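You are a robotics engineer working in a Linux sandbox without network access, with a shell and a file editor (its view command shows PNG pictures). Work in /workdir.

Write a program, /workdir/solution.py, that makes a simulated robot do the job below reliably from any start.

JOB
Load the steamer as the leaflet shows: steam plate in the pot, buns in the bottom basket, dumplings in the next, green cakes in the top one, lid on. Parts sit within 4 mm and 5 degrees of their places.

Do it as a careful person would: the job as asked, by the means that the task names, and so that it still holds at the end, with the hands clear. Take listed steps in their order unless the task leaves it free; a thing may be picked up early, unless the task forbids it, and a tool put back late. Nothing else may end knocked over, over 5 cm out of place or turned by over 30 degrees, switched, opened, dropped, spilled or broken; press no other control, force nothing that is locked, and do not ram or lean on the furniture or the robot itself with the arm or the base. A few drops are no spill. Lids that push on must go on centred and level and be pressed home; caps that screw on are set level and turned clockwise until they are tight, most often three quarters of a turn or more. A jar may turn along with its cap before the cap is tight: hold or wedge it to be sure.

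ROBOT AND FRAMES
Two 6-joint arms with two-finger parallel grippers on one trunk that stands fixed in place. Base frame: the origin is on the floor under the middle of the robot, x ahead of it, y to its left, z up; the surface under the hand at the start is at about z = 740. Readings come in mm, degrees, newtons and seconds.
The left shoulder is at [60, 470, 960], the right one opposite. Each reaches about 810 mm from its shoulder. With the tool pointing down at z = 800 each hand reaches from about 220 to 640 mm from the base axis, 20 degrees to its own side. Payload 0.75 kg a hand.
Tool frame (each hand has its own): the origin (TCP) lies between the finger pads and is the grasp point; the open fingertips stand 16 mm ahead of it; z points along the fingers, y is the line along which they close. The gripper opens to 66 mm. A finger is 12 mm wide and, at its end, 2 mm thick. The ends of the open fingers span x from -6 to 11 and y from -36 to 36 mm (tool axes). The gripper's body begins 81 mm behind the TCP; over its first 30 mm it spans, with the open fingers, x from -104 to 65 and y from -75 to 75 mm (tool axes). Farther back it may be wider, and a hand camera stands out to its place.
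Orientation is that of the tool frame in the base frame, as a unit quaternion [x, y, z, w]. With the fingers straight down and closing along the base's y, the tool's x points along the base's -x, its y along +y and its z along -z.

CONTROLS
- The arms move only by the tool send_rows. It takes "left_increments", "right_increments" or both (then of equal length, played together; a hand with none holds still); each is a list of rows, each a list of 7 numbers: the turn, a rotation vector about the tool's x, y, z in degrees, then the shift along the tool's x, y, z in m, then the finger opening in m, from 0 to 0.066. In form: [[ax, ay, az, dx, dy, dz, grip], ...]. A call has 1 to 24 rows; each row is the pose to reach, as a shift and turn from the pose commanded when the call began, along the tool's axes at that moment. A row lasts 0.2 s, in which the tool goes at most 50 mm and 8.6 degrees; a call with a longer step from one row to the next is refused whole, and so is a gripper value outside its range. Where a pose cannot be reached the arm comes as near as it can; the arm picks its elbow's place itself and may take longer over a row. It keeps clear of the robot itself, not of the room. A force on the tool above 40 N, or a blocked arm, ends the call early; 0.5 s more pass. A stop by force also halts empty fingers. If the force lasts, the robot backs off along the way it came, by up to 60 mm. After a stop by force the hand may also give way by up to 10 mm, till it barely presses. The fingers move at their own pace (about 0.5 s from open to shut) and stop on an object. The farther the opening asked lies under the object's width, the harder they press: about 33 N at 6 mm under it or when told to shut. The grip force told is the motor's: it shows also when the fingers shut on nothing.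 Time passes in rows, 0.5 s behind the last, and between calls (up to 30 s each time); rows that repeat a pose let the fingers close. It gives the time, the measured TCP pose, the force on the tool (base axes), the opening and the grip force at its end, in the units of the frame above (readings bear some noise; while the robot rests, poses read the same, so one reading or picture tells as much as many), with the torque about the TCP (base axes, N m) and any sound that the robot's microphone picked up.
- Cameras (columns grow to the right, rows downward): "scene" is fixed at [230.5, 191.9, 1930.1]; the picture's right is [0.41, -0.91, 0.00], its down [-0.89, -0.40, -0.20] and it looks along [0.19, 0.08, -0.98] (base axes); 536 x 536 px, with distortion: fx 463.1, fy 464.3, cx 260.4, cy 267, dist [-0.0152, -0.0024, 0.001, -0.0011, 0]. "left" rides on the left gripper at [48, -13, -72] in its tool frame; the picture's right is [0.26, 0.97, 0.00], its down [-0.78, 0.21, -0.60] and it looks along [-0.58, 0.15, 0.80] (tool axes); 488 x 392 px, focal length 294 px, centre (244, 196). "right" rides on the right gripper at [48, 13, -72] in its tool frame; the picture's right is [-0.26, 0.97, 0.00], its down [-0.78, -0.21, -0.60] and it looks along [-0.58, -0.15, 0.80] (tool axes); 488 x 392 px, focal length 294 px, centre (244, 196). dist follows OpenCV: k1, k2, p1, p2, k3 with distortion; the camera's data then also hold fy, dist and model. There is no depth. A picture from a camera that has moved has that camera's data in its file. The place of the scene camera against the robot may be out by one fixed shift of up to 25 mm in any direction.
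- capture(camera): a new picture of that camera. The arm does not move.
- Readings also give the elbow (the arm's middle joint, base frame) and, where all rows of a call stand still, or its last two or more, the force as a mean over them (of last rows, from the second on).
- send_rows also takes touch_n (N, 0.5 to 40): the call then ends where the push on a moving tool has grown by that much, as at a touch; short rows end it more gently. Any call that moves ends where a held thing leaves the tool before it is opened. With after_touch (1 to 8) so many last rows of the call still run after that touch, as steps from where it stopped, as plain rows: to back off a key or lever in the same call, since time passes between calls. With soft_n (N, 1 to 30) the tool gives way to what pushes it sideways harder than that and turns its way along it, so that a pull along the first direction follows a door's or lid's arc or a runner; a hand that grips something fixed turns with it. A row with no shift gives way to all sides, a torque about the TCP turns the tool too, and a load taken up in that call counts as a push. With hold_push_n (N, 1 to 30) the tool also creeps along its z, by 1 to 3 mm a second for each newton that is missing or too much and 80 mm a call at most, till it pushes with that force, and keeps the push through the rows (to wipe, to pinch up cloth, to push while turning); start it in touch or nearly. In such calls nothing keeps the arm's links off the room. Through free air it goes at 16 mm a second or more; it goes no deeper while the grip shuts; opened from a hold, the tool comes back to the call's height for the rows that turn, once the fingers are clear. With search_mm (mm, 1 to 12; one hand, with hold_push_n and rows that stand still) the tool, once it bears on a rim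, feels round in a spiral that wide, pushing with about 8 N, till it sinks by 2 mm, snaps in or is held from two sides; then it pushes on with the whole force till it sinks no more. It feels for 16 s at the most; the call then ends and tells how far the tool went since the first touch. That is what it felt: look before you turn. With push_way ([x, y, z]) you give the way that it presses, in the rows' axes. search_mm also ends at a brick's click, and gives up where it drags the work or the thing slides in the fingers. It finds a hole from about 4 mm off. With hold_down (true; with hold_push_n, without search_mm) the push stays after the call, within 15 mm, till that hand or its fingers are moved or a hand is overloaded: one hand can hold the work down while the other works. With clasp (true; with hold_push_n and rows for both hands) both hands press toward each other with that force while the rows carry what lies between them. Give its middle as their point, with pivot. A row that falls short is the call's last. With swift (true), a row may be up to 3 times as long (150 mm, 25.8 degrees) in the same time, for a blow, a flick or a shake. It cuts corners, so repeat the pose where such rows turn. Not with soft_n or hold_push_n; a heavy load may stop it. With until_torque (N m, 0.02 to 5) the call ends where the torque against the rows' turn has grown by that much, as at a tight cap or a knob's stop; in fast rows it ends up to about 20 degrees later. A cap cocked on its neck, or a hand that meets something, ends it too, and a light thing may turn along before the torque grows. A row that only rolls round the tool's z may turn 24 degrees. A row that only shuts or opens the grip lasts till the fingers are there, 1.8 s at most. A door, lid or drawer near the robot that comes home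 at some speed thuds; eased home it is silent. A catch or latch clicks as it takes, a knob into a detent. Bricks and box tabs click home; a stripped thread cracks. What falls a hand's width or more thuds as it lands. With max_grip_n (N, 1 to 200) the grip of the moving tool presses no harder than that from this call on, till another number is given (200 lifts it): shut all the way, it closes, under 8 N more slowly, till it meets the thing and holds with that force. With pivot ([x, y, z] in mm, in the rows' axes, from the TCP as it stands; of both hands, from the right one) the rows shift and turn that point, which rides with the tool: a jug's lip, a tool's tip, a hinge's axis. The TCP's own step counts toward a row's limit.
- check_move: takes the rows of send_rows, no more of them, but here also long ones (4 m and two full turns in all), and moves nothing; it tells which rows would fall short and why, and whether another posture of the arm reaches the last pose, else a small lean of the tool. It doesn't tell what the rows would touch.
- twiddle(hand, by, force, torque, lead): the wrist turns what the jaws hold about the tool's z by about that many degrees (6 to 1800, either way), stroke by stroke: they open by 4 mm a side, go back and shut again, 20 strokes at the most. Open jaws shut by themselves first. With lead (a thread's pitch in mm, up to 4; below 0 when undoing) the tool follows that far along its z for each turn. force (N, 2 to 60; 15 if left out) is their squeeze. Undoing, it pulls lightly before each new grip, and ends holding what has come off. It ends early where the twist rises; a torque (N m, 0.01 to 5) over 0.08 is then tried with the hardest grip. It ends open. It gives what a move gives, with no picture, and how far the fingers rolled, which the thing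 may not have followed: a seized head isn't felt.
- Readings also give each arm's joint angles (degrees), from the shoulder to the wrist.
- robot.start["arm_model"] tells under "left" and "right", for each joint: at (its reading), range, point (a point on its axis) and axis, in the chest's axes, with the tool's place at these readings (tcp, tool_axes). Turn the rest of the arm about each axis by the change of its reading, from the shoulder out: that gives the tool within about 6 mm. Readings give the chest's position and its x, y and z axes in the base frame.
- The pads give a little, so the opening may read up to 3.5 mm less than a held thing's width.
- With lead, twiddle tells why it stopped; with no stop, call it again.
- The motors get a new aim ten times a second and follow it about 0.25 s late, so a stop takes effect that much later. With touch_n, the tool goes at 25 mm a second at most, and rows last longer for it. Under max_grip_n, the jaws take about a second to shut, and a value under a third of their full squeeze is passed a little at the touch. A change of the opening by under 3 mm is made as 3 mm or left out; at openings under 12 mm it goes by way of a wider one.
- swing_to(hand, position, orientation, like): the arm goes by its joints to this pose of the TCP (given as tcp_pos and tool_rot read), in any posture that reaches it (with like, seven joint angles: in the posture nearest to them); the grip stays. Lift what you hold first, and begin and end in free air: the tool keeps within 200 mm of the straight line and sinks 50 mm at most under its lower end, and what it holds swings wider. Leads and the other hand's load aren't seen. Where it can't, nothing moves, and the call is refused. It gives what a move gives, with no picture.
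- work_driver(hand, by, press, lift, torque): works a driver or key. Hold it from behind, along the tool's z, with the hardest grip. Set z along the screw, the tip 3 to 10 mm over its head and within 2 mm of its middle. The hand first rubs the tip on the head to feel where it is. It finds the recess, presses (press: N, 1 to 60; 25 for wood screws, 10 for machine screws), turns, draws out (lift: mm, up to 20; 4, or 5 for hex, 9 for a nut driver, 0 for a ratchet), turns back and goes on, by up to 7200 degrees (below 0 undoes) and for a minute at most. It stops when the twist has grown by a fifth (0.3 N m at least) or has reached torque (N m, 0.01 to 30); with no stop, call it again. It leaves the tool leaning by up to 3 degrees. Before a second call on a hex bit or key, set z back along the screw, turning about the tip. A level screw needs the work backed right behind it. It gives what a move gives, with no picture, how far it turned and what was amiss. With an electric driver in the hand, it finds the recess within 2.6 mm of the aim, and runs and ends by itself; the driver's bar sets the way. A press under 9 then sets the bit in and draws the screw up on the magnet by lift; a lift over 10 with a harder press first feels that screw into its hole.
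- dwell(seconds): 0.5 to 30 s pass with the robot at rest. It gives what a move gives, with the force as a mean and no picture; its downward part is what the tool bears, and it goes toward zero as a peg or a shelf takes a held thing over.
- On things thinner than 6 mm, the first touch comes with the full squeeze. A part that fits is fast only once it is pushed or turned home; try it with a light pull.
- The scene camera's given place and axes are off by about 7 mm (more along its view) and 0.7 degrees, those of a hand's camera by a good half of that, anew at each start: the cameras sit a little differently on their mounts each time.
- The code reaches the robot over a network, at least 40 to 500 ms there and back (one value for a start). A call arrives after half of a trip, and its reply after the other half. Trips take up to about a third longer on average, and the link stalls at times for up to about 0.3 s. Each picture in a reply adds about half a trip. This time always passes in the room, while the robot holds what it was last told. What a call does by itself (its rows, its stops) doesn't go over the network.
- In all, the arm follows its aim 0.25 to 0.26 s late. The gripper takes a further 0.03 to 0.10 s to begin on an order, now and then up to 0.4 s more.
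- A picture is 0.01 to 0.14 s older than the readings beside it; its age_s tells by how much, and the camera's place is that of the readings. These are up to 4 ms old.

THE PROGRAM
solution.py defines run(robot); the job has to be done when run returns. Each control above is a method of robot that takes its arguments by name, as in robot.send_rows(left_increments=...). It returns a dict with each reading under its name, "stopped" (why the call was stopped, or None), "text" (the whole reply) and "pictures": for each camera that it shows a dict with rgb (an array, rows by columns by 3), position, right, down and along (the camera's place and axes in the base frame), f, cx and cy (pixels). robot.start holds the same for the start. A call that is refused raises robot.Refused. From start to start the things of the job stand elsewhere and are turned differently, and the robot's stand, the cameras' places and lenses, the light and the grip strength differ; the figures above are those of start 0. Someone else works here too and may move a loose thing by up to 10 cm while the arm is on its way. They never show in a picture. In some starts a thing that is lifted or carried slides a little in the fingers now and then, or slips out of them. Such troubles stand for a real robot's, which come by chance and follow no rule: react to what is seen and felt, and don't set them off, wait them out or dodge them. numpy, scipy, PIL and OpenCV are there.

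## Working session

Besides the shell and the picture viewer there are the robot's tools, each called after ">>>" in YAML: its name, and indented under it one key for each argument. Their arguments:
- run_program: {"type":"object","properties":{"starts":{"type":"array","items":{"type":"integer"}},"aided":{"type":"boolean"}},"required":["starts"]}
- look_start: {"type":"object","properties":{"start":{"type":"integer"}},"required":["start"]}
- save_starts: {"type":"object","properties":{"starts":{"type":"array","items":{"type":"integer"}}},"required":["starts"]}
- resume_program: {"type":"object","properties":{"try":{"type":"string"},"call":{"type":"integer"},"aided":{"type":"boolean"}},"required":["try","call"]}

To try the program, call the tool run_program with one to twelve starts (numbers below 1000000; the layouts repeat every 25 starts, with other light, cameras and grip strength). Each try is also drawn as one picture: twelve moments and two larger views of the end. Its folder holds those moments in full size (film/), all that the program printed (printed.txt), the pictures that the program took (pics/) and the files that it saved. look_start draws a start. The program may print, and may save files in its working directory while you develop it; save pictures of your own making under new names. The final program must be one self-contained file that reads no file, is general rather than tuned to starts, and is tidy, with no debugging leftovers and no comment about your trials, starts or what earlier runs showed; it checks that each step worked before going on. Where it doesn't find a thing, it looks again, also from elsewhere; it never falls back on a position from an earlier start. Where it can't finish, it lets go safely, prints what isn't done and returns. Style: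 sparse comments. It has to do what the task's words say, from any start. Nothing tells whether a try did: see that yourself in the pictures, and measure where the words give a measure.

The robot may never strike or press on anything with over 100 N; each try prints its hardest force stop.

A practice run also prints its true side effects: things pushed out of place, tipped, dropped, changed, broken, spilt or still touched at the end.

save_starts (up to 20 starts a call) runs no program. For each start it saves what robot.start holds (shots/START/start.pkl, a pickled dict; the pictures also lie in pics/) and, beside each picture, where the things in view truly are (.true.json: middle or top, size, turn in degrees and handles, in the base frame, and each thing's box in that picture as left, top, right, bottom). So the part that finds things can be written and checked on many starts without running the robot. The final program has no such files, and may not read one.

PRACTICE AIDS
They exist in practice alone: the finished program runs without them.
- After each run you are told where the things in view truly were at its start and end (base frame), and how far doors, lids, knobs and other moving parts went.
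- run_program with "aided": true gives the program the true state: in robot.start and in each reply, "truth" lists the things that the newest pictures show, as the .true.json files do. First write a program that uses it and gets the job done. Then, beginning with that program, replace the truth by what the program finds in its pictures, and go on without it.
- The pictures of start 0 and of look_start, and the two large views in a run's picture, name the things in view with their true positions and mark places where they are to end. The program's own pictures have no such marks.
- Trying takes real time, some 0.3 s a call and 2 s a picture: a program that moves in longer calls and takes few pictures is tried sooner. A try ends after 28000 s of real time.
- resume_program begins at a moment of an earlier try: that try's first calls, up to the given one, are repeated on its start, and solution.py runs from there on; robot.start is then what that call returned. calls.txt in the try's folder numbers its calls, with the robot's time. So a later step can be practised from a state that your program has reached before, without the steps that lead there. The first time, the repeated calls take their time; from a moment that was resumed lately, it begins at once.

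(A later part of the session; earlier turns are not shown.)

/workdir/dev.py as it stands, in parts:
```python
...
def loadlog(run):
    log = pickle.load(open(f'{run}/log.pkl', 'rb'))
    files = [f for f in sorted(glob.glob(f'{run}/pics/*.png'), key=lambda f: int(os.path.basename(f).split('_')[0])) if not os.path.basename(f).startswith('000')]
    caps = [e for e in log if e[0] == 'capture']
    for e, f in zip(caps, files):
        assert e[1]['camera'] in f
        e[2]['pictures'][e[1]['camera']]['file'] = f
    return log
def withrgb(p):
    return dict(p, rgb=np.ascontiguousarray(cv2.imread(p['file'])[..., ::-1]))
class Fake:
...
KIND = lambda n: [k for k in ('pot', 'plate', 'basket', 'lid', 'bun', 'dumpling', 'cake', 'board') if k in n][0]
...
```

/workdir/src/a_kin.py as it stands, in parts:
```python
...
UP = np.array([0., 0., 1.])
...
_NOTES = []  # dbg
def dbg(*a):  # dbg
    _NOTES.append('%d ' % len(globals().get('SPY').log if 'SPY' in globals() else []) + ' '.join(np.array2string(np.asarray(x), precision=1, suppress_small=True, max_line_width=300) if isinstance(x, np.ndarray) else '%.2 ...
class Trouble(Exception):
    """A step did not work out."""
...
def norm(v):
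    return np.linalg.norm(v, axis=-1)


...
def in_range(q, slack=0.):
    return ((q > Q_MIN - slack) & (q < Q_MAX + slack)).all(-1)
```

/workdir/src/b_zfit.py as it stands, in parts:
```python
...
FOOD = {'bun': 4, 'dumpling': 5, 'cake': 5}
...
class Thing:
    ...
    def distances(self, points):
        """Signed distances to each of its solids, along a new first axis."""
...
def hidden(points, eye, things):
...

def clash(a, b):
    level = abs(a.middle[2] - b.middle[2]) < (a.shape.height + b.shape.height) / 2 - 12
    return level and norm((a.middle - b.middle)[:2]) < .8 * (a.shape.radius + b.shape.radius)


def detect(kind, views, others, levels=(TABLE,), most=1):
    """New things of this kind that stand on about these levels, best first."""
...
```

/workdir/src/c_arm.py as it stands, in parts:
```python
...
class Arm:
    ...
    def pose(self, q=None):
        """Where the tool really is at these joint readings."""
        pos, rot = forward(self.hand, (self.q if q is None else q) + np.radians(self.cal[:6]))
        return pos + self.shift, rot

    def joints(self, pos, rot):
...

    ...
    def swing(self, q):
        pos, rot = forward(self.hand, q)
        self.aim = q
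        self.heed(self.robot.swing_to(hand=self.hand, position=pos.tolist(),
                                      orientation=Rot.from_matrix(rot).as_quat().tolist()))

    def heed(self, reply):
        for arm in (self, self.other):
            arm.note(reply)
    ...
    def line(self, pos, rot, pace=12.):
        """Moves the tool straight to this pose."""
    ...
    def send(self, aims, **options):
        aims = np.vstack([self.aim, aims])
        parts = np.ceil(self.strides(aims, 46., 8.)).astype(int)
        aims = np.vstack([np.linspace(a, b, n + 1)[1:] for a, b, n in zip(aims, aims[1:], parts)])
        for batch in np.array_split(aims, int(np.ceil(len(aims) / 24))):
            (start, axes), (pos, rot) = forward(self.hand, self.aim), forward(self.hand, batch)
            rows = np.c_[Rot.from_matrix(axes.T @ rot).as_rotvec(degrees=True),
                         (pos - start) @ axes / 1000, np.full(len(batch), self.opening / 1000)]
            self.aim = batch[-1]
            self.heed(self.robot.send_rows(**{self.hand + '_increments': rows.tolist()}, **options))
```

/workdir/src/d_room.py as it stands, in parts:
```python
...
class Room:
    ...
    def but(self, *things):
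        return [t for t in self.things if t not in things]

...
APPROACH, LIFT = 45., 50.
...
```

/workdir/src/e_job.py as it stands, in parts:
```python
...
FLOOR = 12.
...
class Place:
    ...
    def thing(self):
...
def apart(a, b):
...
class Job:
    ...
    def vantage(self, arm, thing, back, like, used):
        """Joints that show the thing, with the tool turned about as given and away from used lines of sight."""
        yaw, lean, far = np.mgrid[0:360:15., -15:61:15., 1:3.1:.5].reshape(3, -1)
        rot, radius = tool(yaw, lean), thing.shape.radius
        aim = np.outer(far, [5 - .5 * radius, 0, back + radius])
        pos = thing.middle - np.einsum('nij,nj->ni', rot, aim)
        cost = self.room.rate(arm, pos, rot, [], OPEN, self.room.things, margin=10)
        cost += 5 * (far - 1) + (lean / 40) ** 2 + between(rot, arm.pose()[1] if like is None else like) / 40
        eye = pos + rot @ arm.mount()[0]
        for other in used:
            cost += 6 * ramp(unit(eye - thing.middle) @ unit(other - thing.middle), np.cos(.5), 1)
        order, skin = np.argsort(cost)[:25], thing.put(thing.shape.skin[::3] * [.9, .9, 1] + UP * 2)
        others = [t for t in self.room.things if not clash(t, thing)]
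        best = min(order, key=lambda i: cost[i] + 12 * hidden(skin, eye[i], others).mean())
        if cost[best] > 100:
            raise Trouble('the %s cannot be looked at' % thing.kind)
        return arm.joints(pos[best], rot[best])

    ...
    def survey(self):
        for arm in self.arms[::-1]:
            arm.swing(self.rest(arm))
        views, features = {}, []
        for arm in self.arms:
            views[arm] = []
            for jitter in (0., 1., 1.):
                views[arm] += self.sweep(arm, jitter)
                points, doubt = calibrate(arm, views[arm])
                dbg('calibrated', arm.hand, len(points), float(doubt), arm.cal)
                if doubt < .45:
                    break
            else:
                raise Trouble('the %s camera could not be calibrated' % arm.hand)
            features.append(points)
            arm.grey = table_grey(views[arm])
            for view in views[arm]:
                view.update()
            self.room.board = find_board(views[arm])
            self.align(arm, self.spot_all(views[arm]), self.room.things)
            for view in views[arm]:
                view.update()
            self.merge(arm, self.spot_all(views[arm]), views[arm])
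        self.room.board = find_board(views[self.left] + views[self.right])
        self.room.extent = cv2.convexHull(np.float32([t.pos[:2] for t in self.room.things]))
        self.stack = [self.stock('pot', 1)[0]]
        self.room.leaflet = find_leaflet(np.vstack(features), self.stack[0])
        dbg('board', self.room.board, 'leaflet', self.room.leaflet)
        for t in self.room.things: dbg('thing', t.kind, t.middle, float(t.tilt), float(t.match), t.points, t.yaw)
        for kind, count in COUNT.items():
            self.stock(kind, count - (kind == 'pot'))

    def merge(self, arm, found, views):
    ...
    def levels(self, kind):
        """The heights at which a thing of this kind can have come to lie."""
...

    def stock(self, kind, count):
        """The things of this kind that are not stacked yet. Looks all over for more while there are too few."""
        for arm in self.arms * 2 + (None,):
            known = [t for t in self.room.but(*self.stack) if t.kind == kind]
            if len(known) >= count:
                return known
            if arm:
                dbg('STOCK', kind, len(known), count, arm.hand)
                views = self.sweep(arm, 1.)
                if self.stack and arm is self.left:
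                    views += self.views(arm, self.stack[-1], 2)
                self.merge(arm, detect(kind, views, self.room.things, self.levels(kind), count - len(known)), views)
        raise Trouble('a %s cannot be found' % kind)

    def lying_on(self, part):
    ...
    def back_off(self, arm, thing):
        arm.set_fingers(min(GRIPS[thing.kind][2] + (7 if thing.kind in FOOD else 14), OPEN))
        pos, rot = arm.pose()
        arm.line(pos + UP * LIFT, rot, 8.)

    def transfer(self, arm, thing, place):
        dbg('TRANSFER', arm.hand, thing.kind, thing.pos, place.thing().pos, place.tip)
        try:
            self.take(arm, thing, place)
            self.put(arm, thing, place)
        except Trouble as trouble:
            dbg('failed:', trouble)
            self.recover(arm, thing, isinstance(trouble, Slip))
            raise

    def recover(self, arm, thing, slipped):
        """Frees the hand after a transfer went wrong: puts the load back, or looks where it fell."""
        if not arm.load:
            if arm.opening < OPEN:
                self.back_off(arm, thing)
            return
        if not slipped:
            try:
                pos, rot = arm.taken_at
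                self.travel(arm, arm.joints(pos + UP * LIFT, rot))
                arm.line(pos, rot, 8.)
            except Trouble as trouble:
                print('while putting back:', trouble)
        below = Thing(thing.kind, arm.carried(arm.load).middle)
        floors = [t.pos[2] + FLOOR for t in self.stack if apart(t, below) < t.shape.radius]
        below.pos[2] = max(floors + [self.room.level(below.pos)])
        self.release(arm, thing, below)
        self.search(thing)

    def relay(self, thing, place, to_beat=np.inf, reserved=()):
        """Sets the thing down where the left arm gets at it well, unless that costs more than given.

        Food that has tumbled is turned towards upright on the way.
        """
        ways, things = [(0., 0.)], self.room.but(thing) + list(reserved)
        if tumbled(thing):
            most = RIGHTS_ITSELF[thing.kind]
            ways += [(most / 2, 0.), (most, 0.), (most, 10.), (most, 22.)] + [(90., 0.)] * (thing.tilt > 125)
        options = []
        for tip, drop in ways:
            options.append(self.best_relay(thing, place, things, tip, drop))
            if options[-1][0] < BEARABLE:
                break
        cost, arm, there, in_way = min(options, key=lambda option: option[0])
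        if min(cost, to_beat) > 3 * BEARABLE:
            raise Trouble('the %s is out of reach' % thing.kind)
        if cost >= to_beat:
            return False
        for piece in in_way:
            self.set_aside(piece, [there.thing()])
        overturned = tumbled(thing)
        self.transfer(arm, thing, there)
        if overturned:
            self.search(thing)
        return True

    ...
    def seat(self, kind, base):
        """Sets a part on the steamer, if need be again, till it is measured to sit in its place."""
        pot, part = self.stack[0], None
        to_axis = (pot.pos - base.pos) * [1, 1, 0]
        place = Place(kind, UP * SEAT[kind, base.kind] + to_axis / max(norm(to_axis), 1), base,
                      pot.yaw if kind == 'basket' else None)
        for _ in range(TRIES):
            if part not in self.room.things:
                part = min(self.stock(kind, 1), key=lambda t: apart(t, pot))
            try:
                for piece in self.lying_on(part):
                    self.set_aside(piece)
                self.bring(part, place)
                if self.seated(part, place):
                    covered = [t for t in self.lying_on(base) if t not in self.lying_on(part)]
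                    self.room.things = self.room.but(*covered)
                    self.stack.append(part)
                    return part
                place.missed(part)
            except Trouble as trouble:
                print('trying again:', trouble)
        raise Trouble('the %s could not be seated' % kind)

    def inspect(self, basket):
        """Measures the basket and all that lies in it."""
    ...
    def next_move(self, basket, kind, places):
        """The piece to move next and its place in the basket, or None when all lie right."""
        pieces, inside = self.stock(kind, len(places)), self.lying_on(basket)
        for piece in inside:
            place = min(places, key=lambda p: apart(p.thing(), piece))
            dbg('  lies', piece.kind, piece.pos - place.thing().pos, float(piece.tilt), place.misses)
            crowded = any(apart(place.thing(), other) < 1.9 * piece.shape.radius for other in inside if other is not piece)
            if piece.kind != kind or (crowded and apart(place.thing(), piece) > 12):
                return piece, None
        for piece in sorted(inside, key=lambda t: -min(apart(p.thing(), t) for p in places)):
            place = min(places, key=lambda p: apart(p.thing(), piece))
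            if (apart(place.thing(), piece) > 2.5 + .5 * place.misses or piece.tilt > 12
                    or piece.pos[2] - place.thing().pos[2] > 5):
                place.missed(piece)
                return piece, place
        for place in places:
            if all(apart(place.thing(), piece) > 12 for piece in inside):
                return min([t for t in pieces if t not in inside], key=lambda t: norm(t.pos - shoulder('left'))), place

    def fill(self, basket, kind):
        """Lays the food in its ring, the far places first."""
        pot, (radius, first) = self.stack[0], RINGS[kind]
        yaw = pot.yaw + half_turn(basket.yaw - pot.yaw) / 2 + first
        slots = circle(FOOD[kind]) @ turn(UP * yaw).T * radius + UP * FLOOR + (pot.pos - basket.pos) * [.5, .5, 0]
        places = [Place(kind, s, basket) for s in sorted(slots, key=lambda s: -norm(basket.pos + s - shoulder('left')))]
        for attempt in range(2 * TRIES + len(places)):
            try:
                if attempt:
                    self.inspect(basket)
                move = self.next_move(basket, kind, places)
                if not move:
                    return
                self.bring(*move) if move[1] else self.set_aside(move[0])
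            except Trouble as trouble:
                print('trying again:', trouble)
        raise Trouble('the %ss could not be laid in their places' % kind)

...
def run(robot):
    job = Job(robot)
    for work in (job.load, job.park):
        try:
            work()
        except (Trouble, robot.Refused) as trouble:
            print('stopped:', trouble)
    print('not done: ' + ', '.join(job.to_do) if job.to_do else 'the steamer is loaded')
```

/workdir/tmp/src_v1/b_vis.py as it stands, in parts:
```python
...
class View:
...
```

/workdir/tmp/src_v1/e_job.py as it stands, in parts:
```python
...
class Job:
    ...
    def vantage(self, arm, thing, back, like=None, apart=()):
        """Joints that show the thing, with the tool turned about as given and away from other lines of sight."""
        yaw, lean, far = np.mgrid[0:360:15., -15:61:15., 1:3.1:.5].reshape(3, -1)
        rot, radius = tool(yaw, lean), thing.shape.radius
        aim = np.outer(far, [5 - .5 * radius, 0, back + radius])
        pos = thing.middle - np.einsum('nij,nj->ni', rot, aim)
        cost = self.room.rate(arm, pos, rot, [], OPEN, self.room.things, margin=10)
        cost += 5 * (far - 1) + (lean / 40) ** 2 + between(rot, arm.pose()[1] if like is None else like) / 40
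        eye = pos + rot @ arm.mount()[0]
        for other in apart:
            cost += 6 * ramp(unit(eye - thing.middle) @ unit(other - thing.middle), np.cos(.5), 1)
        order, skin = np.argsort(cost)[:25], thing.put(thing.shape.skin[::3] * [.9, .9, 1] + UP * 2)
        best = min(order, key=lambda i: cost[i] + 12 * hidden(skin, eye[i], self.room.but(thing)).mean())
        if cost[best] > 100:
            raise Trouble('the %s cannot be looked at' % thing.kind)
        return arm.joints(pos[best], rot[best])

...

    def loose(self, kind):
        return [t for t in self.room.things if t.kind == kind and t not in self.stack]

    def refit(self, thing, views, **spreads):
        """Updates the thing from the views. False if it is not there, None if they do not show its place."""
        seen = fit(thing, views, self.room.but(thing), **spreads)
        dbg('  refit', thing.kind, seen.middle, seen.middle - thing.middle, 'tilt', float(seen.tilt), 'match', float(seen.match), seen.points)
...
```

```bash
cd /workdir && python3 - <<'E'
def sub(p, *pairs):
    s=open(p).read()
    for a,b in pairs:
        assert s.count(a)==1,(p,a,s.count(a))
        s=s.replace(a,b)
    open(p,'w').write(s)
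sub('src/b_zfit.py', ('''def clash(a, b):
''','''def clash(a, b):
    if (a.kind in FOOD) != (b.kind in FOOD):
        piece, part = (a, b) if a.kind in FOOD else (b, a)
        return part.distances(piece.middle).min() < 4
'''))
sub('src/c_arm.py', ('''        self.aim = q
        self.heed(self.robot.swing_to(hand=self.hand, position=pos.tolist(),
                                      orientation=Rot.from_matrix(rot).as_quat().tolist()))

    def heed(self, reply):
''','''        self.command(q, self.robot.swing_to, hand=self.hand, position=pos.tolist(),
                     orientation=Rot.from_matrix(rot).as_quat().tolist())

    def command(self, aim, control, **arguments):
        try:
            reply = control(**arguments)
        except self.robot.Refused as refusal:
            raise Trouble(refusal)
        self.aim = aim
'''), ('''            self.aim = batch[-1]
            self.heed(self.robot.send_rows(**{self.hand + '_increments': rows.tolist()}, **options))
''','''            self.command(batch[-1], self.robot.send_rows, **{self.hand + '_increments': rows.tolist()}, **options)
'''))
sub('src/e_job.py',
('''        others = [t for t in self.room.things if not clash(t, thing)]
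        best = min(order, key=lambda i: cost[i] + 12 * hidden(skin, eye[i], others).mean())''',
'''        best = min(order, key=lambda i: cost[i] + 12 * hidden(skin, eye[i], self.room.but(thing)).mean())'''),
('''        self.stack = [self.stock('pot', 1)[0]]
''','''        self.stack = self.stock('pot', 1)[:1]
        if not self.stack:
            raise Trouble('the pot cannot be found')
'''),
('''        for arm in self.arms * 2 + (None,):
            known = [t for t in self.room.but(*self.stack) if t.kind == kind]
            if len(known) >= count:
                return known
            if arm:
                dbg('STOCK', kind, len(known), count, arm.hand)
                views = self.sweep(arm, 1.)
                if self.stack and arm is self.left:
                    views += self.views(arm, self.stack[-1], 2)
                self.merge(arm, detect(kind, views, self.room.things, self.levels(kind), count - len(known)), views)
        raise Trouble('a %s cannot be found' % kind)
''','''        for arm in self.arms:
            missing = count - len(self.loose(kind))
            if missing > 0:
                dbg('STOCK', kind, missing, arm.hand)
                views = self.sweep(arm, 1.)
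                if self.stack and arm is self.left:
                    views += self.views(arm, self.stack[-1], 2)
                self.merge(arm, detect(kind, views, self.room.things, self.levels(kind), missing), views)
        return self.loose(kind)
'''),
('''    def stock(self, kind, count):
        """The things of this kind that are not stacked yet. Looks all over for more while there are too few."""
''','''    def loose(self, kind):
        return [t for t in self.room.but(*self.stack) if t.kind == kind]

    def stock(self, kind, count):
        """The loose things of this kind, after a look all over the table if there are too few."""
'''),
('''        pos, rot = arm.pose()
        arm.line(pos + UP * LIFT, rot, 8.)
''','''        pos, rot = arm.pose()
        for way in (UP * LIFT, -rot[:, 2] * LIFT, UP * LIFT / 2):
            if in_range(arm.joints(pos + way, rot), .08):
                return arm.line(pos + way, rot, 8.)
'''),
('''        floors = [t.pos[2] + FLOOR for t in self.stack if apart(t, below) < t.shape.radius]
''','''        floors = [t.pos[2] + (FLOOR if thing.kind in FOOD else t.shape.height)
                  for t in self.stack if apart(t, below) < t.shape.radius]
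'''),
('''(most, 22.)] + [(90., 0.)] * (thing.tilt > 125)
''','''(most, 22.), (min(thing.tilt, 90.), 0.), (thing.tilt, 0.)]
'''),
('''            if part not in self.room.things:
                part = min(self.stock(kind, 1), key=lambda t: apart(t, pot))
            try:
''','''            try:
                if part not in self.room.things:
                    if not (self.stock(kind, 1) or self.stock(kind, 1)):
                        break
                    part = min(self.loose(kind), key=lambda t: apart(t, pot))
'''),
('''                    covered = [t for t in self.lying_on(base) if t not in self.lying_on(part)]
                    self.room.things = self.room.but(*covered)
''','''                    self.room.things = self.room.but(*self.lying_on(base))
'''),
('''        pieces, inside = self.stock(kind, len(places)), self.lying_on(basket)
''','''        pieces, inside = self.loose(kind), self.lying_on(basket)
'''),
('''                if attempt:
                    self.inspect(basket)
                move''','''                if attempt:
                    self.inspect(basket)
                if all(len(self.stock(kind, len(places))) < len(places) for _ in range(2)):
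                    break
                move'''),
('''        except (Trouble, robot.Refused) as trouble:''','''        except Trouble as trouble:'''),
)
E
./build.sh
cat > tmp/t11.py <<'E'
import sys; sys.path.insert(0,'/workdir')
import dev
from dev import *
for run in sys.argv[1:]:
    log = loadlog(run); job = Job(Fake(log)); t0 = time.time()
    caps = {h: [e for e in log if e[0] == 'capture' and e[1]['camera'] == h] for h in ('left', 'right')}
    firstr = next(i for i, e in enumerate(log) if e[0] == 'capture' and e[1]['camera'] == 'right')
    caps['left'] = [e for e in log[:firstr] if e[0] == 'capture']; caps['right'] = caps['right'][:16]
    def sweep(arm, jitter=0.):
        if jitter: raise Trouble('extra sweep')
        return [View(arm, withrgb(e[2]['pictures'][arm.hand])) for e in caps[arm.hand]]
    job.sweep = sweep
    for a in job.arms: a.swing = lambda q: None
    try: job.survey()
    except Trouble as e: print('TROUBLE', e)
    truth = list({(t['name'], tuple(t['centre'])): t for h in caps for e in caps[h] for t in e[2].get('truth') or []}.values())
    out = []
    for t in job.room.things:
        c = [k for k in truth if KIND(k['name']) == t.kind]; k = min(c, key=lambda k: norm(k['centre'] - t.middle)) if c else None
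        d = norm(k['centre'] - t.middle) if k else 999
        if d > 20 or t.match < .66 or abs(k['tilt'] - t.tilt) > 12: out.append('%s d%.0f m%.2f t%.0f/%s' % (t.kind, d, t.match, t.tilt, k and k['tilt']))
    print(run, len(job.room.things), '%.0fs' % (time.time() - t0), out, flush=True)
E
(python3 tmp/t11.py runs/009_start{1,3,6,10,13,14} runs/011_start0 > tmp/o1 2>&1 &  python3 tmp/t11.py runs/009_start{15,17,18,20,23,24} runs/011_start4 > tmp/o2 2>&1; wait); cat tmp/o1 tmp/o2
```

```text
runs/009_start1 20 31s ['lid d999 m0.84 t0/None', 'bun d4 m0.85 t3/16', 'cake d67 m0.90 t1/0', 'cake d208 m0.84 t1/19', 'cake d172 m0.81 t20/19']
TROUBLE extra sweep
runs/009_start3 20 25s ['lid d999 m0.73 t1/None', 'dumpling d6 m0.65 t1/0', 'dumpling d6 m0.63 t1/0', 'cake d80 m0.73 t7/0', 'cake d98 m0.72 t2/0', 'cake d129 m0.71 t6/0']
runs/009_start6 20 29s ['lid d999 m0.81 t0/None', 'plate d23 m0.77 t0/0', 'bun d15 m0.83 t4/17', 'dumpling d21 m0.78 t1/0', 'cake d58 m0.83 t1/0', 'cake d74 m0.88 t0/17']
runs/009_start10 20 30s ['lid d999 m0.79 t1/None', 'cake d110 m0.82 t1/0', 'cake d64 m0.82 t1/0', 'cake d127 m0.78 t1/0']
TROUBLE extra sweep
runs/009_start13 19 33s ['lid d999 m0.83 t0/None', 'dumpling d4 m0.61 t23/22', 'cake d115 m0.77 t7/0', 'cake d166 m0.77 t19/0']
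runs/009_start14 20 49s ['lid d999 m0.76 t1/None', 'plate d4 m0.65 t1/0', 'cake d98 m0.77 t1/0', 'cake d71 m0.74 t1/0']
runs/011_start0 20 37s ['lid d999 m0.82 t0/None', 'cake d94 m0.90 t1/0', 'cake d125 m0.90 t3/0']
runs/009_start15 20 28s ['lid d999 m0.75 t0/None', 'cake d75 m0.89 t1/0']
runs/009_start17 20 47s ['lid d999 m0.72 t1/None', 'plate d2 m0.57 t1/0', 'dumpling d3 m0.66 t0/0', 'dumpling d3 m0.63 t1/0', 'cake d83 m0.89 t3/0', 'cake d316 m0.86 t4/0']
runs/009_start18 20 45s ['lid d999 m0.77 t1/None', 'bun d6 m0.85 t3/23', 'dumpling d8 m0.64 t18/17', 'dumpling d7 m0.63 t1/0', 'cake d109 m0.87 t4/0', 'cake d63 m0.84 t1/0', 'cake d71 m0.85 t0/18']
TROUBLE extra sweep
runs/009_start20 0 2s []
runs/009_start23 20 47s ['lid d999 m0.88 t0/None', 'cake d108 m0.87 t17/0', 'cake d104 m0.85 t1/0', 'cake d184 m0.82 t4/0']
TROUBLE extra sweep
runs/009_start24 0 2s []
runs/011_start4 20 45s ['lid d999 m0.80 t1/None', 'cake d168 m0.84 t2/0', 'cake d95 m0.86 t1/0', 'cake d83 m0.84 t22/0']
```

```bash
cd /workdir && cat >> tmp/t11.py <<'E'
    if os.environ.get('V'): print('\n'.join(n for n in dev._NOTES)); dev._NOTES.clear()
E
(V=1 python3 tmp/t11.py runs/009_start{13,20} > tmp/o1 2>&1 &  V=1 python3 tmp/t11.py runs/009_start{6,24} > tmp/o2 2>&1; wait); cat tmp/o1 tmp/o2 | cut -c1-150
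```

```text
TROUBLE extra sweep
runs/009_start13 19 33s ['lid d999 m0.83 t0/None', 'dumpling d4 m0.61 t23/22', 'cake d115 m0.77 t7/0', 'cake d166 m0.77 t19/0']
0 calibrated left 340 0.24 [ 0.   0.8 -0.   1.2  0.  -1.1  0.9 -1.  -2.7 -0.1  0.4 -0.2]
0 align left [ 0.  -0.3  0.   0.   3.7] 0 [-1.4 -0.6 -0.2  0.3 -0.2  0.6 -0.1 -0.   0.9 -0.9 -0.8 -0.1 -0.1  2.1  5.2]
0 calibrated right 99 inf [-0.   0.   0.   1.1  0.7 -1.1 -1.6 -2.1  3.8 -0.5  0.4  0.3]
TROUBLE extra sweep
runs/009_start20 0 3s []
0 calibrated left 78 inf [ 0.  -0.   0.2 -5.5 -2.  -1.3 -5.3 -1.2 -1.5  0.  -0.  -0.2]
runs/009_start6 20 38s ['lid d999 m0.81 t0/None', 'plate d23 m0.77 t0/0', 'bun d15 m0.83 t4/17', 'dumpling d21 m0.78 t1/0', 'cake d58 m0.83 t1/0', 'ca
0 calibrated left 147 0.37 [-0.   0.7 -0.8  3.8  0.2  0.8 -0.2  0.1 -4.   0.2  0.  -0.4]
0 align left [0.  0.2 0.  0.  3.6] 0 [ 0.1  0.2 -0.3  0.9 -0.2 -0.9  0.1 -0.2 -0.3 -0.7 -1.2  0.6 -1.3  4.3  0.5  0.6  0.2]
0 calibrated right 148 0.28 [-0.   0.   0.   2.6 -1.  -5.6 -4.9 -0.8  6.6 -0.1 -0.4 -0.1]
0 align right [ 0.3  0.1 19.2  0.8  3.2] 19 [-0.1  0.4 -0.4  0.3  0.4 -0.1 -0.2  0.7 -0.6 -1.7 -1.1 -1.2 -0.6  1.9  1.2  1.9]
0 board (array([385.07, -41.32]), array([[ 1.  , -0.04],
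       [ 0.04,  1.  ]]), array([ 76.04, 256.83])) leaflet (array([-0.87, -0.03,  0.49]), np.float64(-294.1976286546094), np.float64(189.9995786552111)
0 thing pot [575.7 163.1 789. ] 0.42 0.81 1280 None
0 thing lid [579.3 -42.7 763.5] 0.48 0.81 465 None
0 thing basket [576.  369.2 766.4] 0.33 0.86 1078 -88.95041
0 thing basket [381.3 355.1 767.3] 0.25 0.88 819 -40.632774
0 thing basket [554.5 555.3 766. ] 0.40 0.84 930 -47.85004
0 thing plate [ 678.2 -224.1  751.6] 0.27 0.77 253 None
0 thing bun [415.1 182.6 765.1] 2.85 0.87 191 None
0 thing bun [337.5 179.3 764.6] 3.01 0.92 119 None
0 thing bun [418.4 103.  764.6] 2.77 0.87 140 None
0 thing bun [294.1  64.9 762. ] 3.67 0.83 79 None
0 thing dumpling [ 361.2 -334.3  754.8] 1.08 0.78 204 None
0 thing dumpling [ 355.9 -169.4  762.8] 0.79 0.78 193 None
0 thing dumpling [368.  -40.3 762.3] 1.44 0.78 194 None
0 thing dumpling [421.9  31.7 762.3] 0.96 0.73 259 None
0 thing dumpling [ 298.1 -237.7  754.4] 0.69 0.71 136 None
0 thing cake [ 426.5 -110.7  759.5] 1.08 0.90 264 None
0 thing cake [ 446.3 -185.9  760.1] 1.04 0.85 264 None
0 thing cake [ 431.9 -252.6  760.1] 1.46 0.83 264 None
0 thing cake [ 316.1 -100.7  759.4] 0.41 0.88 176 None
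0 thing cake [295.7 -28.2 755.5] 16.49 0.89 134 None
TROUBLE extra sweep
runs/009_start24 0 2s []
0 calibrated left 76 inf [ 0.  -0.3 -0.1 -0.2  0.3  1.4  4.5  2.3 -0.3  0.   0.  -0.5]
```

>>> run_program:
  starts: [0,1,3,4,6,10,13,14,16,17,20,24]
  aided: true

```text
start 0: the program ran to its end; ended at 157 s after 68 calls; force stops 0; side effects: none; picture: runs/013_start0/film.png
truly, at the start (base frame, mm): steamer pot middle [565.0, 300.0, 788.0], turned -30.0 degrees; steam plate middle [681.0, -119.0, 751.0], turned 92.0 degrees; bamboo steamer basket middle [581.0, 515.0, 766.0], turned -94.0 degrees; frozen white bun middle [319.0, 315.0, 764.0], turned -166.0 degrees; frozen white bun middle [412.0, 321.0, 764.0], turned -53.0 degrees; frozen white bun middle [334.0, 242.0, 764.0], turned -16.0 degrees; frozen white bun middle [412.0, 242.0, 764.0], turned 21.0 degrees; bamboo steamer basket middle [479.0, 775.0, 766.0], turned -164.0 degrees; frozen yellow dumpling middle [501.0, -67.0, 756.0], turned -134.0 degrees; frozen yellow dumpling middle [432.0, 113.0, 764.0], turned -155.0 degrees; frozen yellow dumpling middle [346.0, 110.0, 764.0], turned 79.0 degrees; frozen yellow dumpling middle [378.0, -213.0, 756.0], turned -37.0 degrees; frozen yellow dumpling middle [393.0, 8.0, 764.0], turned -125.0 degrees; bamboo steamer basket middle [375.0, 495.0, 766.0], turned -40.0 degrees; frozen green rice cake middle [283.0, 108.0, 755.0], turned -98.0 degrees; frozen green rice cake middle [303.0, -42.0, 758.0], turned -26.0 degrees
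truly, at the end (base frame, mm): steamer pot middle [565.0, 300.0, 788.0], turned -30.0 degrees; steam plate middle [681.0, -119.0, 751.0], turned 92.0 degrees; bamboo steamer basket middle [581.0, 515.0, 766.0], turned -94.0 degrees; frozen white bun middle [319.0, 315.0, 764.0], turned -166.0 degrees; frozen white bun middle [412.0, 321.0, 764.0], turned -53.0 degrees; frozen white bun middle [334.0, 242.0, 764.0], turned -16.0 degrees; frozen white bun middle [412.0, 242.0, 764.0], turned 21.0 degrees; bamboo steamer basket middle [479.0, 775.0, 766.0], turned -164.0 degrees; frozen yellow dumpling middle [501.0, -67.0, 756.0], turned -134.0 degrees; frozen yellow dumpling middle [432.0, 113.0, 764.0], turned -155.0 degrees; frozen yellow dumpling middle [346.0, 110.0, 764.0], turned 79.0 degrees; frozen yellow dumpling middle [378.0, -213.0, 756.0], turned -37.0 degrees; frozen yellow dumpling middle [393.0, 8.0, 764.0], turned -125.0 degrees; bamboo steamer basket middle [375.0, 495.0, 766.0], turned -40.0 degrees; frozen green rice cake middle [283.0, 108.0, 755.0], turned -98.0 degrees; frozen green rice cake middle [303.0, -42.0, 758.0], turned -26.0 degrees
Traceback (most recent call last):
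  File "solution.py", line 1564, in run
    try: _run(spy)
         ~~~~^^^^^
  File "solution.py", line 1527, in run
    work()
    ~~~~^^
  File "solution.py", line 1504, in load
    self.survey()
    ~~~~~~~~~~~^^
  File "solution.py", line 1068, in survey
    self.align(arm, self.spot_all(views[arm]), self.room.things)
                    ~~~~~~~~~~~~~^^^^^^^^^^^^
  File "solution.py", line 1026, in spot_all
    found += detect(kind, views, found, most=count)
             ~~~~~~^^^^^^^^^^^^^^^^^^^^^^^^^^^^^^^^
  File "solution.py", line 535, in detect
    found.append(fit_tumbled(guess, facing(guess, views), others))
                 ~~~~~~~~~~~^^^^^^^^^^^^^^^^^^^^^^^^^^^^^^^^^^^^^
  File "solution.py", line 462, in fit_tumbled
    return max([best] + [fit(guess, views, others, *spreads) for guess in guesses], key=worth)
                         ~~~^^^^^^^^^^^^^^^^^^^^^^^^^^^^^^^^
TypeError: fit() takes from 2 to 3 positional arguments but 6 were given

calls 69 real 160 cpu 18

start 1: the program ran to its end; ended at 61 s after 34 calls; force stops 0; side effects: none; picture: runs/013_start1/film.png
truly, at the start (base frame, mm): steamer pot middle [515.0, 200.0, 788.0], turned -30.0 degrees; steam plate middle [567.0, -215.0, 751.0], turned 94.0 degrees; bamboo steamer basket middle [553.0, 427.0, 766.0], turned -89.0 degrees; frozen white bun middle [233.0, 223.0, 761.0], turned -155.0 degrees; frozen white bun middle [362.0, 221.0, 764.0], turned -53.0 degrees; frozen white bun middle [261.0, 121.0, 764.0], turned 85.0 degrees; frozen white bun middle [362.0, 142.0, 764.0], turned 21.0 degrees; bamboo steamer basket middle [412.0, 643.0, 766.0], turned -86.0 degrees; frozen yellow dumpling middle [456.0, -273.0, 756.0], turned 10.0 degrees; frozen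 yellow dumpling middle [362.0, 71.0, 764.0], turned -53.0 degrees; frozen yellow dumpling middle [230.0, 49.0, 756.0], turned 113.0 degrees; frozen yellow dumpling middle [287.0, 1.0, 764.0], turned -175.0 degrees; frozen yellow dumpling middle [299.0, -136.0, 764.0], turned 118.0 degrees; bamboo steamer basket middle [325.0, 395.0, 766.0], turned -40.0 degrees; frozen green rice cake middle [362.0, -71.0, 758.0], turned -90.0 degrees; frozen green rice cake middle [237.0, -134.0, 755.0], turned -13.0 degrees
truly, at the end (base frame, mm): steamer pot middle [515.0, 200.0, 788.0], turned -30.0 degrees; steam plate middle [567.0, -215.0, 751.0], turned 94.0 degrees; bamboo steamer basket middle [553.0, 427.0, 766.0], turned -89.0 degrees; frozen white bun middle [362.0, 221.0, 764.0], turned -53.0 degrees; frozen white bun middle [362.0, 142.0, 764.0], turned 21.0 degrees; bamboo steamer basket middle [412.0, 643.0, 766.0], turned -86.0 degrees; frozen yellow dumpling middle [456.0, -273.0, 756.0], turned 10.0 degrees; frozen yellow dumpling middle [362.0, 71.0, 764.0], turned -53.0 degrees; frozen yellow dumpling middle [230.0, 49.0, 756.0], turned 113.0 degrees; frozen yellow dumpling middle [287.0, 1.0, 764.0], turned -175.0 degrees; frozen yellow dumpling middle [299.0, -136.0, 764.0], turned 118.0 degrees; bamboo steamer basket middle [325.0, 395.0, 766.0], turned -40.0 degrees; frozen green rice cake middle [362.0, -71.0, 758.0], turned -90.0 degrees; frozen green rice cake middle [237.0, -134.0, 755.0], turned -13.0 degrees; frozen green rice cake middle [362.0, -142.0, 758.0], turned -16.0 degrees; frozen green rice cake middle [346.0, -266.0, 755.0], turned -170.0 degrees
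Traceback (most recent call last):
  File "solution.py", line 1564, in run
    try: _run(spy)
         ~~~~^^^^^
  File "solution.py", line 1527, in run
    work()
    ~~~~^^
  File "solution.py", line 1504, in load
    self.survey()
    ~~~~~~~~~~~^^
  File "solution.py", line 1068, in survey
    self.align(arm, self.spot_all(views[arm]), self.room.things)
                    ~~~~~~~~~~~~~^^^^^^^^^^^^
  File "solution.py", line 1026, in spot_all
    found += detect(kind, views, found, most=count)
             ~~~~~~^^^^^^^^^^^^^^^^^^^^^^^^^^^^^^^^
  File "solution.py", line 535, in detect
    found.append(fit_tumbled(guess, facing(guess, views), others))
                 ~~~~~~~~~~~^^^^^^^^^^^^^^^^^^^^^^^^^^^^^^^^^^^^^
  File "solution.py", line 462, in fit_tumbled
    return max([best] + [fit(guess, views, others, *spreads) for guess in guesses], key=worth)
                         ~~~^^^^^^^^^^^^^^^^^^^^^^^^^^^^^^^^
TypeError: fit() takes from 2 to 3 positional arguments but 6 were given

calls 35 real 61 cpu 7

start 3: the program ran to its end; ended at 61 s after 34 calls; force stops 0; side effects: none; picture: runs/013_start3/film.png
truly, at the start (base frame, mm): steamer pot middle [615.0, 150.0, 788.0], turned -30.0 degrees; steam plate middle [608.0, -253.0, 751.0], turned 174.0 degrees; bamboo steamer basket middle [656.0, 379.0, 766.0], turned 174.0 degrees; frozen white bun middle [366.0, 165.0, 764.0], turned -89.0 degrees; frozen white bun middle [444.0, 166.0, 764.0], turned -52.0 degrees; frozen white bun middle [367.0, 86.0, 764.0], turned -15.0 degrees; frozen white bun middle [445.0, 87.0, 764.0], turned 22.0 degrees; bamboo steamer basket middle [467.0, 607.0, 766.0], turned 2.0 degrees; frozen yellow dumpling middle [369.0, 15.0, 764.0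], turned -89.0 degrees; frozen yellow dumpling middle [447.0, 16.0, 764.0], turned -52.0 degrees; frozen yellow dumpling middle [382.0, -42.0, 764.0], turned -75.0 degrees; frozen yellow dumpling middle [447.0, -87.0, 764.0], turned -4.0 degrees; frozen yellow dumpling middle [363.0, -284.0, 764.0], turned 4.0 degrees; bamboo steamer basket middle [425.0, 345.0, 766.0], turned -40.0 degrees; frozen green rice cake middle [427.0, -392.0, 750.0], turned 50.0 degrees; frozen green rice cake middle [464.0, -247.0, 758.0], turned 27.0 degrees
truly, at the end (base frame, mm): steamer pot middle [615.0, 150.0, 788.0], turned -30.0 degrees; steam plate middle [608.0, -253.0, 751.0], turned 174.0 degrees; bamboo steamer basket middle [656.0, 379.0, 766.0], turned 174.0 degrees; frozen white bun middle [366.0, 165.0, 764.0], turned -89.0 degrees; frozen white bun middle [444.0, 166.0, 764.0], turned -52.0 degrees; frozen white bun middle [367.0, 86.0, 764.0], turned -15.0 degrees; frozen white bun middle [445.0, 87.0, 764.0], turned 22.0 degrees; bamboo steamer basket middle [467.0, 607.0, 766.0], turned 2.0 degrees; frozen yellow dumpling middle [369.0, 15.0, 764.0], turned -89.0 degrees; frozen yellow dumpling middle [447.0, 16.0, 764.0], turned -52.0 degrees; frozen yellow dumpling middle [382.0, -42.0, 764.0], turned -75.0 degrees; frozen yellow dumpling middle [447.0, -87.0, 764.0], turned -4.0 degrees; frozen yellow dumpling middle [363.0, -284.0, 764.0], turned 4.0 degrees; bamboo steamer basket middle [425.0, 345.0, 766.0], turned -40.0 degrees; frozen green rice cake middle [427.0, -392.0, 750.0], turned 50.0 degrees; frozen green rice cake middle [464.0, -247.0, 758.0], turned 27.0 degrees
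Traceback (most recent call last):
  File "solution.py", line 1564, in run
    try: _run(spy)
         ~~~~^^^^^
  File "solution.py", line 1527, in run
    work()
    ~~~~^^
  File "solution.py", line 1504, in load
    self.survey()
    ~~~~~~~~~~~^^
  File "solution.py", line 1068, in survey
    self.align(arm, self.spot_all(views[arm]), self.room.things)
                    ~~~~~~~~~~~~~^^^^^^^^^^^^
  File "solution.py", line 1026, in spot_all
    found += detect(kind, views, found, most=count)
             ~~~~~~^^^^^^^^^^^^^^^^^^^^^^^^^^^^^^^^
  File "solution.py", line 535, in detect
    found.append(fit_tumbled(guess, facing(guess, views), others))
                 ~~~~~~~~~~~^^^^^^^^^^^^^^^^^^^^^^^^^^^^^^^^^^^^^
  File "solution.py", line 462, in fit_tumbled
    return max([best] + [fit(guess, views, others, *spreads) for guess in guesses], key=worth)
                         ~~~^^^^^^^^^^^^^^^^^^^^^^^^^^^^^^^^
TypeError: fit() takes from 2 to 3 positional arguments but 6 were given

calls 35 real 78 cpu 11

start 4: the program ran to its end; ended at 65 s after 34 calls; force stops 0; side effects: none; picture: runs/013_start4/film.png
truly, at the start (base frame, mm): steamer pot middle [565.0, 200.0, 788.0], turned -30.0 degrees; steam plate middle [635.0, -263.0, 751.0], turned -104.0 degrees; bamboo steamer basket middle [595.0, 433.0, 766.0], turned -87.0 degrees; frozen white bun middle [334.0, 221.0, 764.0], turned -90.0 degrees; frozen white bun middle [412.0, 221.0, 764.0], turned -53.0 degrees; frozen white bun middle [334.0, 142.0, 764.0], turned -16.0 degrees; frozen white bun middle [412.0, 142.0, 764.0], turned 21.0 degrees; bamboo steamer basket middle [575.0, 667.0, 766.0], turned -128.0 degrees; frozen yellow dumpling middle [318.0, 76.0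, 764.0], turned -20.0 degrees; frozen yellow dumpling middle [412.0, 71.0, 764.0], turned -53.0 degrees; frozen yellow dumpling middle [349.0, -33.0, 764.0], turned 110.0 degrees; frozen yellow dumpling middle [412.0, 0.0, 764.0], turned 21.0 degrees; frozen yellow dumpling middle [344.0, -105.0, 764.0], turned -160.0 degrees; bamboo steamer basket middle [375.0, 395.0, 766.0], turned -40.0 degrees; frozen green rice cake middle [421.0, -80.0, 758.0], turned 74.0 degrees; frozen green rice cake middle [342.0, -183.0, 758.0], turned -40.0 degrees
truly, at the end (base frame, mm): steamer pot middle [565.0, 200.0, 788.0], turned -30.0 degrees; steam plate middle [635.0, -263.0, 751.0], turned -104.0 degrees; bamboo steamer basket middle [595.0, 433.0, 766.0], turned -87.0 degrees; frozen white bun middle [334.0, 221.0, 764.0], turned -90.0 degrees; frozen white bun middle [412.0, 221.0, 764.0], turned -53.0 degrees; frozen white bun middle [334.0, 142.0, 764.0], turned -16.0 degrees; frozen white bun middle [412.0, 142.0, 764.0], turned 21.0 degrees; bamboo steamer basket middle [575.0, 667.0, 766.0], turned -128.0 degrees; frozen yellow dumpling middle [318.0, 76.0, 764.0], turned -20.0 degrees; frozen yellow dumpling middle [412.0, 71.0, 764.0], turned -53.0 degrees; frozen yellow dumpling middle [349.0, -33.0, 764.0], turned 110.0 degrees; frozen yellow dumpling middle [412.0, 0.0, 764.0], turned 21.0 degrees; frozen yellow dumpling middle [344.0, -105.0, 764.0], turned -160.0 degrees; bamboo steamer basket middle [375.0, 395.0, 766.0], turned -40.0 degrees; frozen green rice cake middle [421.0, -80.0, 758.0], turned 74.0 degrees; frozen green rice cake middle [342.0, -183.0, 758.0], turned -40.0 degrees
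Traceback (most recent call last):
  File "solution.py", line 1564, in run
    try: _run(spy)
         ~~~~^^^^^
  File "solution.py", line 1527, in run
    work()
    ~~~~^^
  File "solution.py", line 1504, in load
    self.survey()
    ~~~~~~~~~~~^^
  File "solution.py", line 1068, in survey
    self.align(arm, self.spot_all(views[arm]), self.room.things)
                    ~~~~~~~~~~~~~^^^^^^^^^^^^
  File "solution.py", line 1026, in spot_all
    found += detect(kind, views, found, most=count)
             ~~~~~~^^^^^^^^^^^^^^^^^^^^^^^^^^^^^^^^
  File "solution.py", line 535, in detect
    found.append(fit_tumbled(guess, facing(guess, views), others))
                 ~~~~~~~~~~~^^^^^^^^^^^^^^^^^^^^^^^^^^^^^^^^^^^^^
  File "solution.py", line 462, in fit_tumbled
    return max([best] + [fit(guess, views, others, *spreads) for guess in guesses], key=worth)
                         ~~~^^^^^^^^^^^^^^^^^^^^^^^^^^^^^^^^
TypeError: fit() takes from 2 to 3 positional arguments but 6 were given

calls 35 real 78 cpu 10

start 6: the program ran to its end; ended at 69 s after 34 calls; force stops 0; side effects: none; picture: runs/013_start6/film.png
truly, at the start (base frame, mm): steamer pot middle [565.0, 150.0, 788.0], turned -30.0 degrees; steam plate middle [660.0, -238.0, 751.0], turned -164.0 degrees; bamboo steamer basket middle [570.0, 355.0, 766.0], turned -90.0 degrees; frozen white bun middle [328.0, 171.0, 764.0], turned -89.0 degrees; frozen white bun middle [406.0, 172.0, 764.0], turned -52.0 degrees; frozen white bun middle [281.0, 58.0, 761.0], turned 94.0 degrees; frozen white bun middle [407.0, 93.0, 764.0], turned 22.0 degrees; bamboo steamer basket middle [553.0, 541.0, 766.0], turned -48.0 degrees; frozen yellow dumpling middle [339.0, -177.0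, 764.0], turned -53.0 degrees; frozen yellow dumpling middle [409.0, 22.0, 764.0], turned -52.0 degrees; frozen yellow dumpling middle [354.0, -49.0, 764.0], turned -92.0 degrees; frozen yellow dumpling middle [280.0, -244.0, 756.0], turned -83.0 degrees; frozen yellow dumpling middle [341.0, -341.0, 756.0], turned -76.0 degrees; bamboo steamer basket middle [375.0, 345.0, 766.0], turned -40.0 degrees; frozen green rice cake middle [411.0, -120.0, 758.0], turned -89.0 degrees; frozen green rice cake middle [282.0, -35.0, 755.0], turned 14.0 degrees
truly, at the end (base frame, mm): steamer pot middle [565.0, 150.0, 788.0], turned -30.0 degrees; steam plate middle [660.0, -238.0, 751.0], turned -164.0 degrees; bamboo steamer basket middle [570.0, 355.0, 766.0], turned -90.0 degrees; frozen white bun middle [328.0, 171.0, 764.0], turned -89.0 degrees; frozen white bun middle [406.0, 172.0, 764.0], turned -52.0 degrees; frozen white bun middle [281.0, 58.0, 761.0], turned 94.0 degrees; frozen white bun middle [407.0, 93.0, 764.0], turned 22.0 degrees; bamboo steamer basket middle [553.0, 541.0, 766.0], turned -48.0 degrees; frozen yellow dumpling middle [339.0, -177.0, 764.0], turned -53.0 degrees; frozen yellow dumpling middle [409.0, 22.0, 764.0], turned -52.0 degrees; frozen yellow dumpling middle [354.0, -49.0, 764.0], turned -92.0 degrees; frozen yellow dumpling middle [280.0, -244.0, 756.0], turned -83.0 degrees; frozen yellow dumpling middle [341.0, -341.0, 756.0], turned -76.0 degrees; bamboo steamer basket middle [375.0, 345.0, 766.0], turned -40.0 degrees; frozen green rice cake middle [411.0, -120.0, 758.0], turned -89.0 degrees; frozen green rice cake middle [282.0, -35.0, 755.0], turned 14.0 degrees
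Traceback (most recent call last):
  File "solution.py", line 1564, in run
    try: _run(spy)
         ~~~~^^^^^
  File "solution.py", line 1527, in run
    work()
    ~~~~^^
  File "solution.py", line 1504, in load
    self.survey()
    ~~~~~~~~~~~^^
  File "solution.py", line 1068, in survey
    self.align(arm, self.spot_all(views[arm]), self.room.things)
                    ~~~~~~~~~~~~~^^^^^^^^^^^^
  File "solution.py", line 1026, in spot_all
    found += detect(kind, views, found, most=count)
             ~~~~~~^^^^^^^^^^^^^^^^^^^^^^^^^^^^^^^^
  File "solution.py", line 535, in detect
    found.append(fit_tumbled(guess, facing(guess, views), others))
                 ~~~~~~~~~~~^^^^^^^^^^^^^^^^^^^^^^^^^^^^^^^^^^^^^
  File "solution.py", line 462, in fit_tumbled
    return max([best] + [fit(guess, views, others, *spreads) for guess in guesses], key=worth)
                         ~~~^^^^^^^^^^^^^^^^^^^^^^^^^^^^^^^^
TypeError: fit() takes from 2 to 3 positional arguments but 6 were given

calls 35 real 64 cpu 7

start 10: the program ran to its end; ended at 64 s after 34 calls; force stops 0; side effects: none; picture: runs/013_start10/film.png
truly, at the start (base frame, mm): steamer pot middle [615.0, 150.0, 788.0], turned -30.0 degrees; steam plate middle [664.0, -364.0, 751.0], turned -10.0 degrees; bamboo steamer basket middle [652.0, 376.0, 766.0], turned -99.0 degrees; frozen white bun middle [392.0, 29.0, 764.0], turned -170.0 degrees; frozen white bun middle [457.0, 188.0, 764.0], turned -54.0 degrees; frozen white bun middle [344.0, 103.0, 764.0], turned 161.0 degrees; frozen white bun middle [456.0, 109.0, 764.0], turned 20.0 degrees; bamboo steamer basket middle [557.0, 608.0, 766.0], turned 122.0 degrees; frozen yellow dumpling middle [444.0, -81.0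, 764.0], turned 71.0 degrees; frozen yellow dumpling middle [351.0, -36.0, 764.0], turned 14.0 degrees; frozen yellow dumpling middle [485.0, -25.0, 764.0], turned -8.0 degrees; frozen yellow dumpling middle [367.0, -359.0, 756.0], turned 67.0 degrees; frozen yellow dumpling middle [374.0, -102.0, 764.0], turned 57.0 degrees; bamboo steamer basket middle [416.0, 382.0, 766.0], turned -3.0 degrees; frozen green rice cake middle [484.0, -224.0, 758.0], turned 111.0 degrees; frozen green rice cake middle [578.0, -221.0, 750.0], turned -113.0 degrees
truly, at the end (base frame, mm): steamer pot middle [615.0, 150.0, 788.0], turned -30.0 degrees; steam plate middle [664.0, -364.0, 751.0], turned -10.0 degrees; bamboo steamer basket middle [652.0, 376.0, 766.0], turned -99.0 degrees; frozen white bun middle [392.0, 29.0, 764.0], turned -170.0 degrees; frozen white bun middle [457.0, 188.0, 764.0], turned -54.0 degrees; frozen white bun middle [344.0, 103.0, 764.0], turned 161.0 degrees; frozen white bun middle [456.0, 109.0, 764.0], turned 20.0 degrees; bamboo steamer basket middle [557.0, 608.0, 766.0], turned 122.0 degrees; frozen yellow dumpling middle [444.0, -81.0, 764.0], turned 71.0 degrees; frozen yellow dumpling middle [351.0, -36.0, 764.0], turned 14.0 degrees; frozen yellow dumpling middle [485.0, -25.0, 764.0], turned -8.0 degrees; frozen yellow dumpling middle [367.0, -359.0, 756.0], turned 67.0 degrees; frozen yellow dumpling middle [374.0, -102.0, 764.0], turned 57.0 degrees; bamboo steamer basket middle [416.0, 382.0, 766.0], turned -3.0 degrees; frozen green rice cake middle [484.0, -224.0, 758.0], turned 111.0 degrees; frozen green rice cake middle [578.0, -221.0, 750.0], turned -113.0 degrees
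Traceback (most recent call last):
  File "solution.py", line 1564, in run
    try: _run(spy)
         ~~~~^^^^^
  File "solution.py", line 1527, in run
    work()
    ~~~~^^
  File "solution.py", line 1504, in load
    self.survey()
    ~~~~~~~~~~~^^
  File "solution.py", line 1068, in survey
    self.align(arm, self.spot_all(views[arm]), self.room.things)
                    ~~~~~~~~~~~~~^^^^^^^^^^^^
  File "solution.py", line 1026, in spot_all
    found += detect(kind, views, found, most=count)
             ~~~~~~^^^^^^^^^^^^^^^^^^^^^^^^^^^^^^^^
  File "solution.py", line 535, in detect
    found.append(fit_tumbled(guess, facing(guess, views), others))
                 ~~~~~~~~~~~^^^^^^^^^^^^^^^^^^^^^^^^^^^^^^^^^^^^^
  File "solution.py", line 462, in fit_tumbled
    return max([best] + [fit(guess, views, others, *spreads) for guess in guesses], key=worth)
                         ~~~^^^^^^^^^^^^^^^^^^^^^^^^^^^^^^^^
TypeError: fit() takes from 2 to 3 positional arguments but 6 were given

calls 35 real 72 cpu 7

start 13: the program ran to its end; ended at 74 s after 34 calls; force stops 0; side effects: none; picture: runs/013_start13/film.png
truly, at the start (base frame, mm): steamer pot middle [627.0, 270.0, 788.0], turned 177.0 degrees; steam plate middle [668.0, -128.0, 751.0], turned 177.0 degrees; bamboo steamer basket middle [641.0, 496.0, 766.0], turned 91.0 degrees; frozen white bun middle [378.0, 277.0, 764.0], turned -90.0 degrees; frozen white bun middle [456.0, 278.0, 764.0], turned -53.0 degrees; frozen white bun middle [378.0, 198.0, 764.0], turned -16.0 degrees; frozen white bun middle [456.0, 199.0, 764.0], turned 21.0 degrees; bamboo steamer basket middle [480.0, 713.0, 766.0], turned -79.0 degrees; frozen yellow dumpling middle [379.0, 127.0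, 764.0], turned -90.0 degrees; frozen yellow dumpling middle [457.0, 128.0, 764.0], turned -53.0 degrees; frozen yellow dumpling middle [330.0, 68.0, 761.0], turned 103.0 degrees; frozen yellow dumpling middle [457.0, 57.0, 764.0], turned 21.0 degrees; frozen yellow dumpling middle [557.0, -303.0, 756.0], turned -127.0 degrees; bamboo steamer basket middle [426.0, 486.0, 766.0], turned 8.0 degrees; frozen green rice cake middle [480.0, -8.0, 758.0], turned 102.0 degrees; frozen green rice cake middle [372.0, -10.0, 758.0], turned -31.0 degrees
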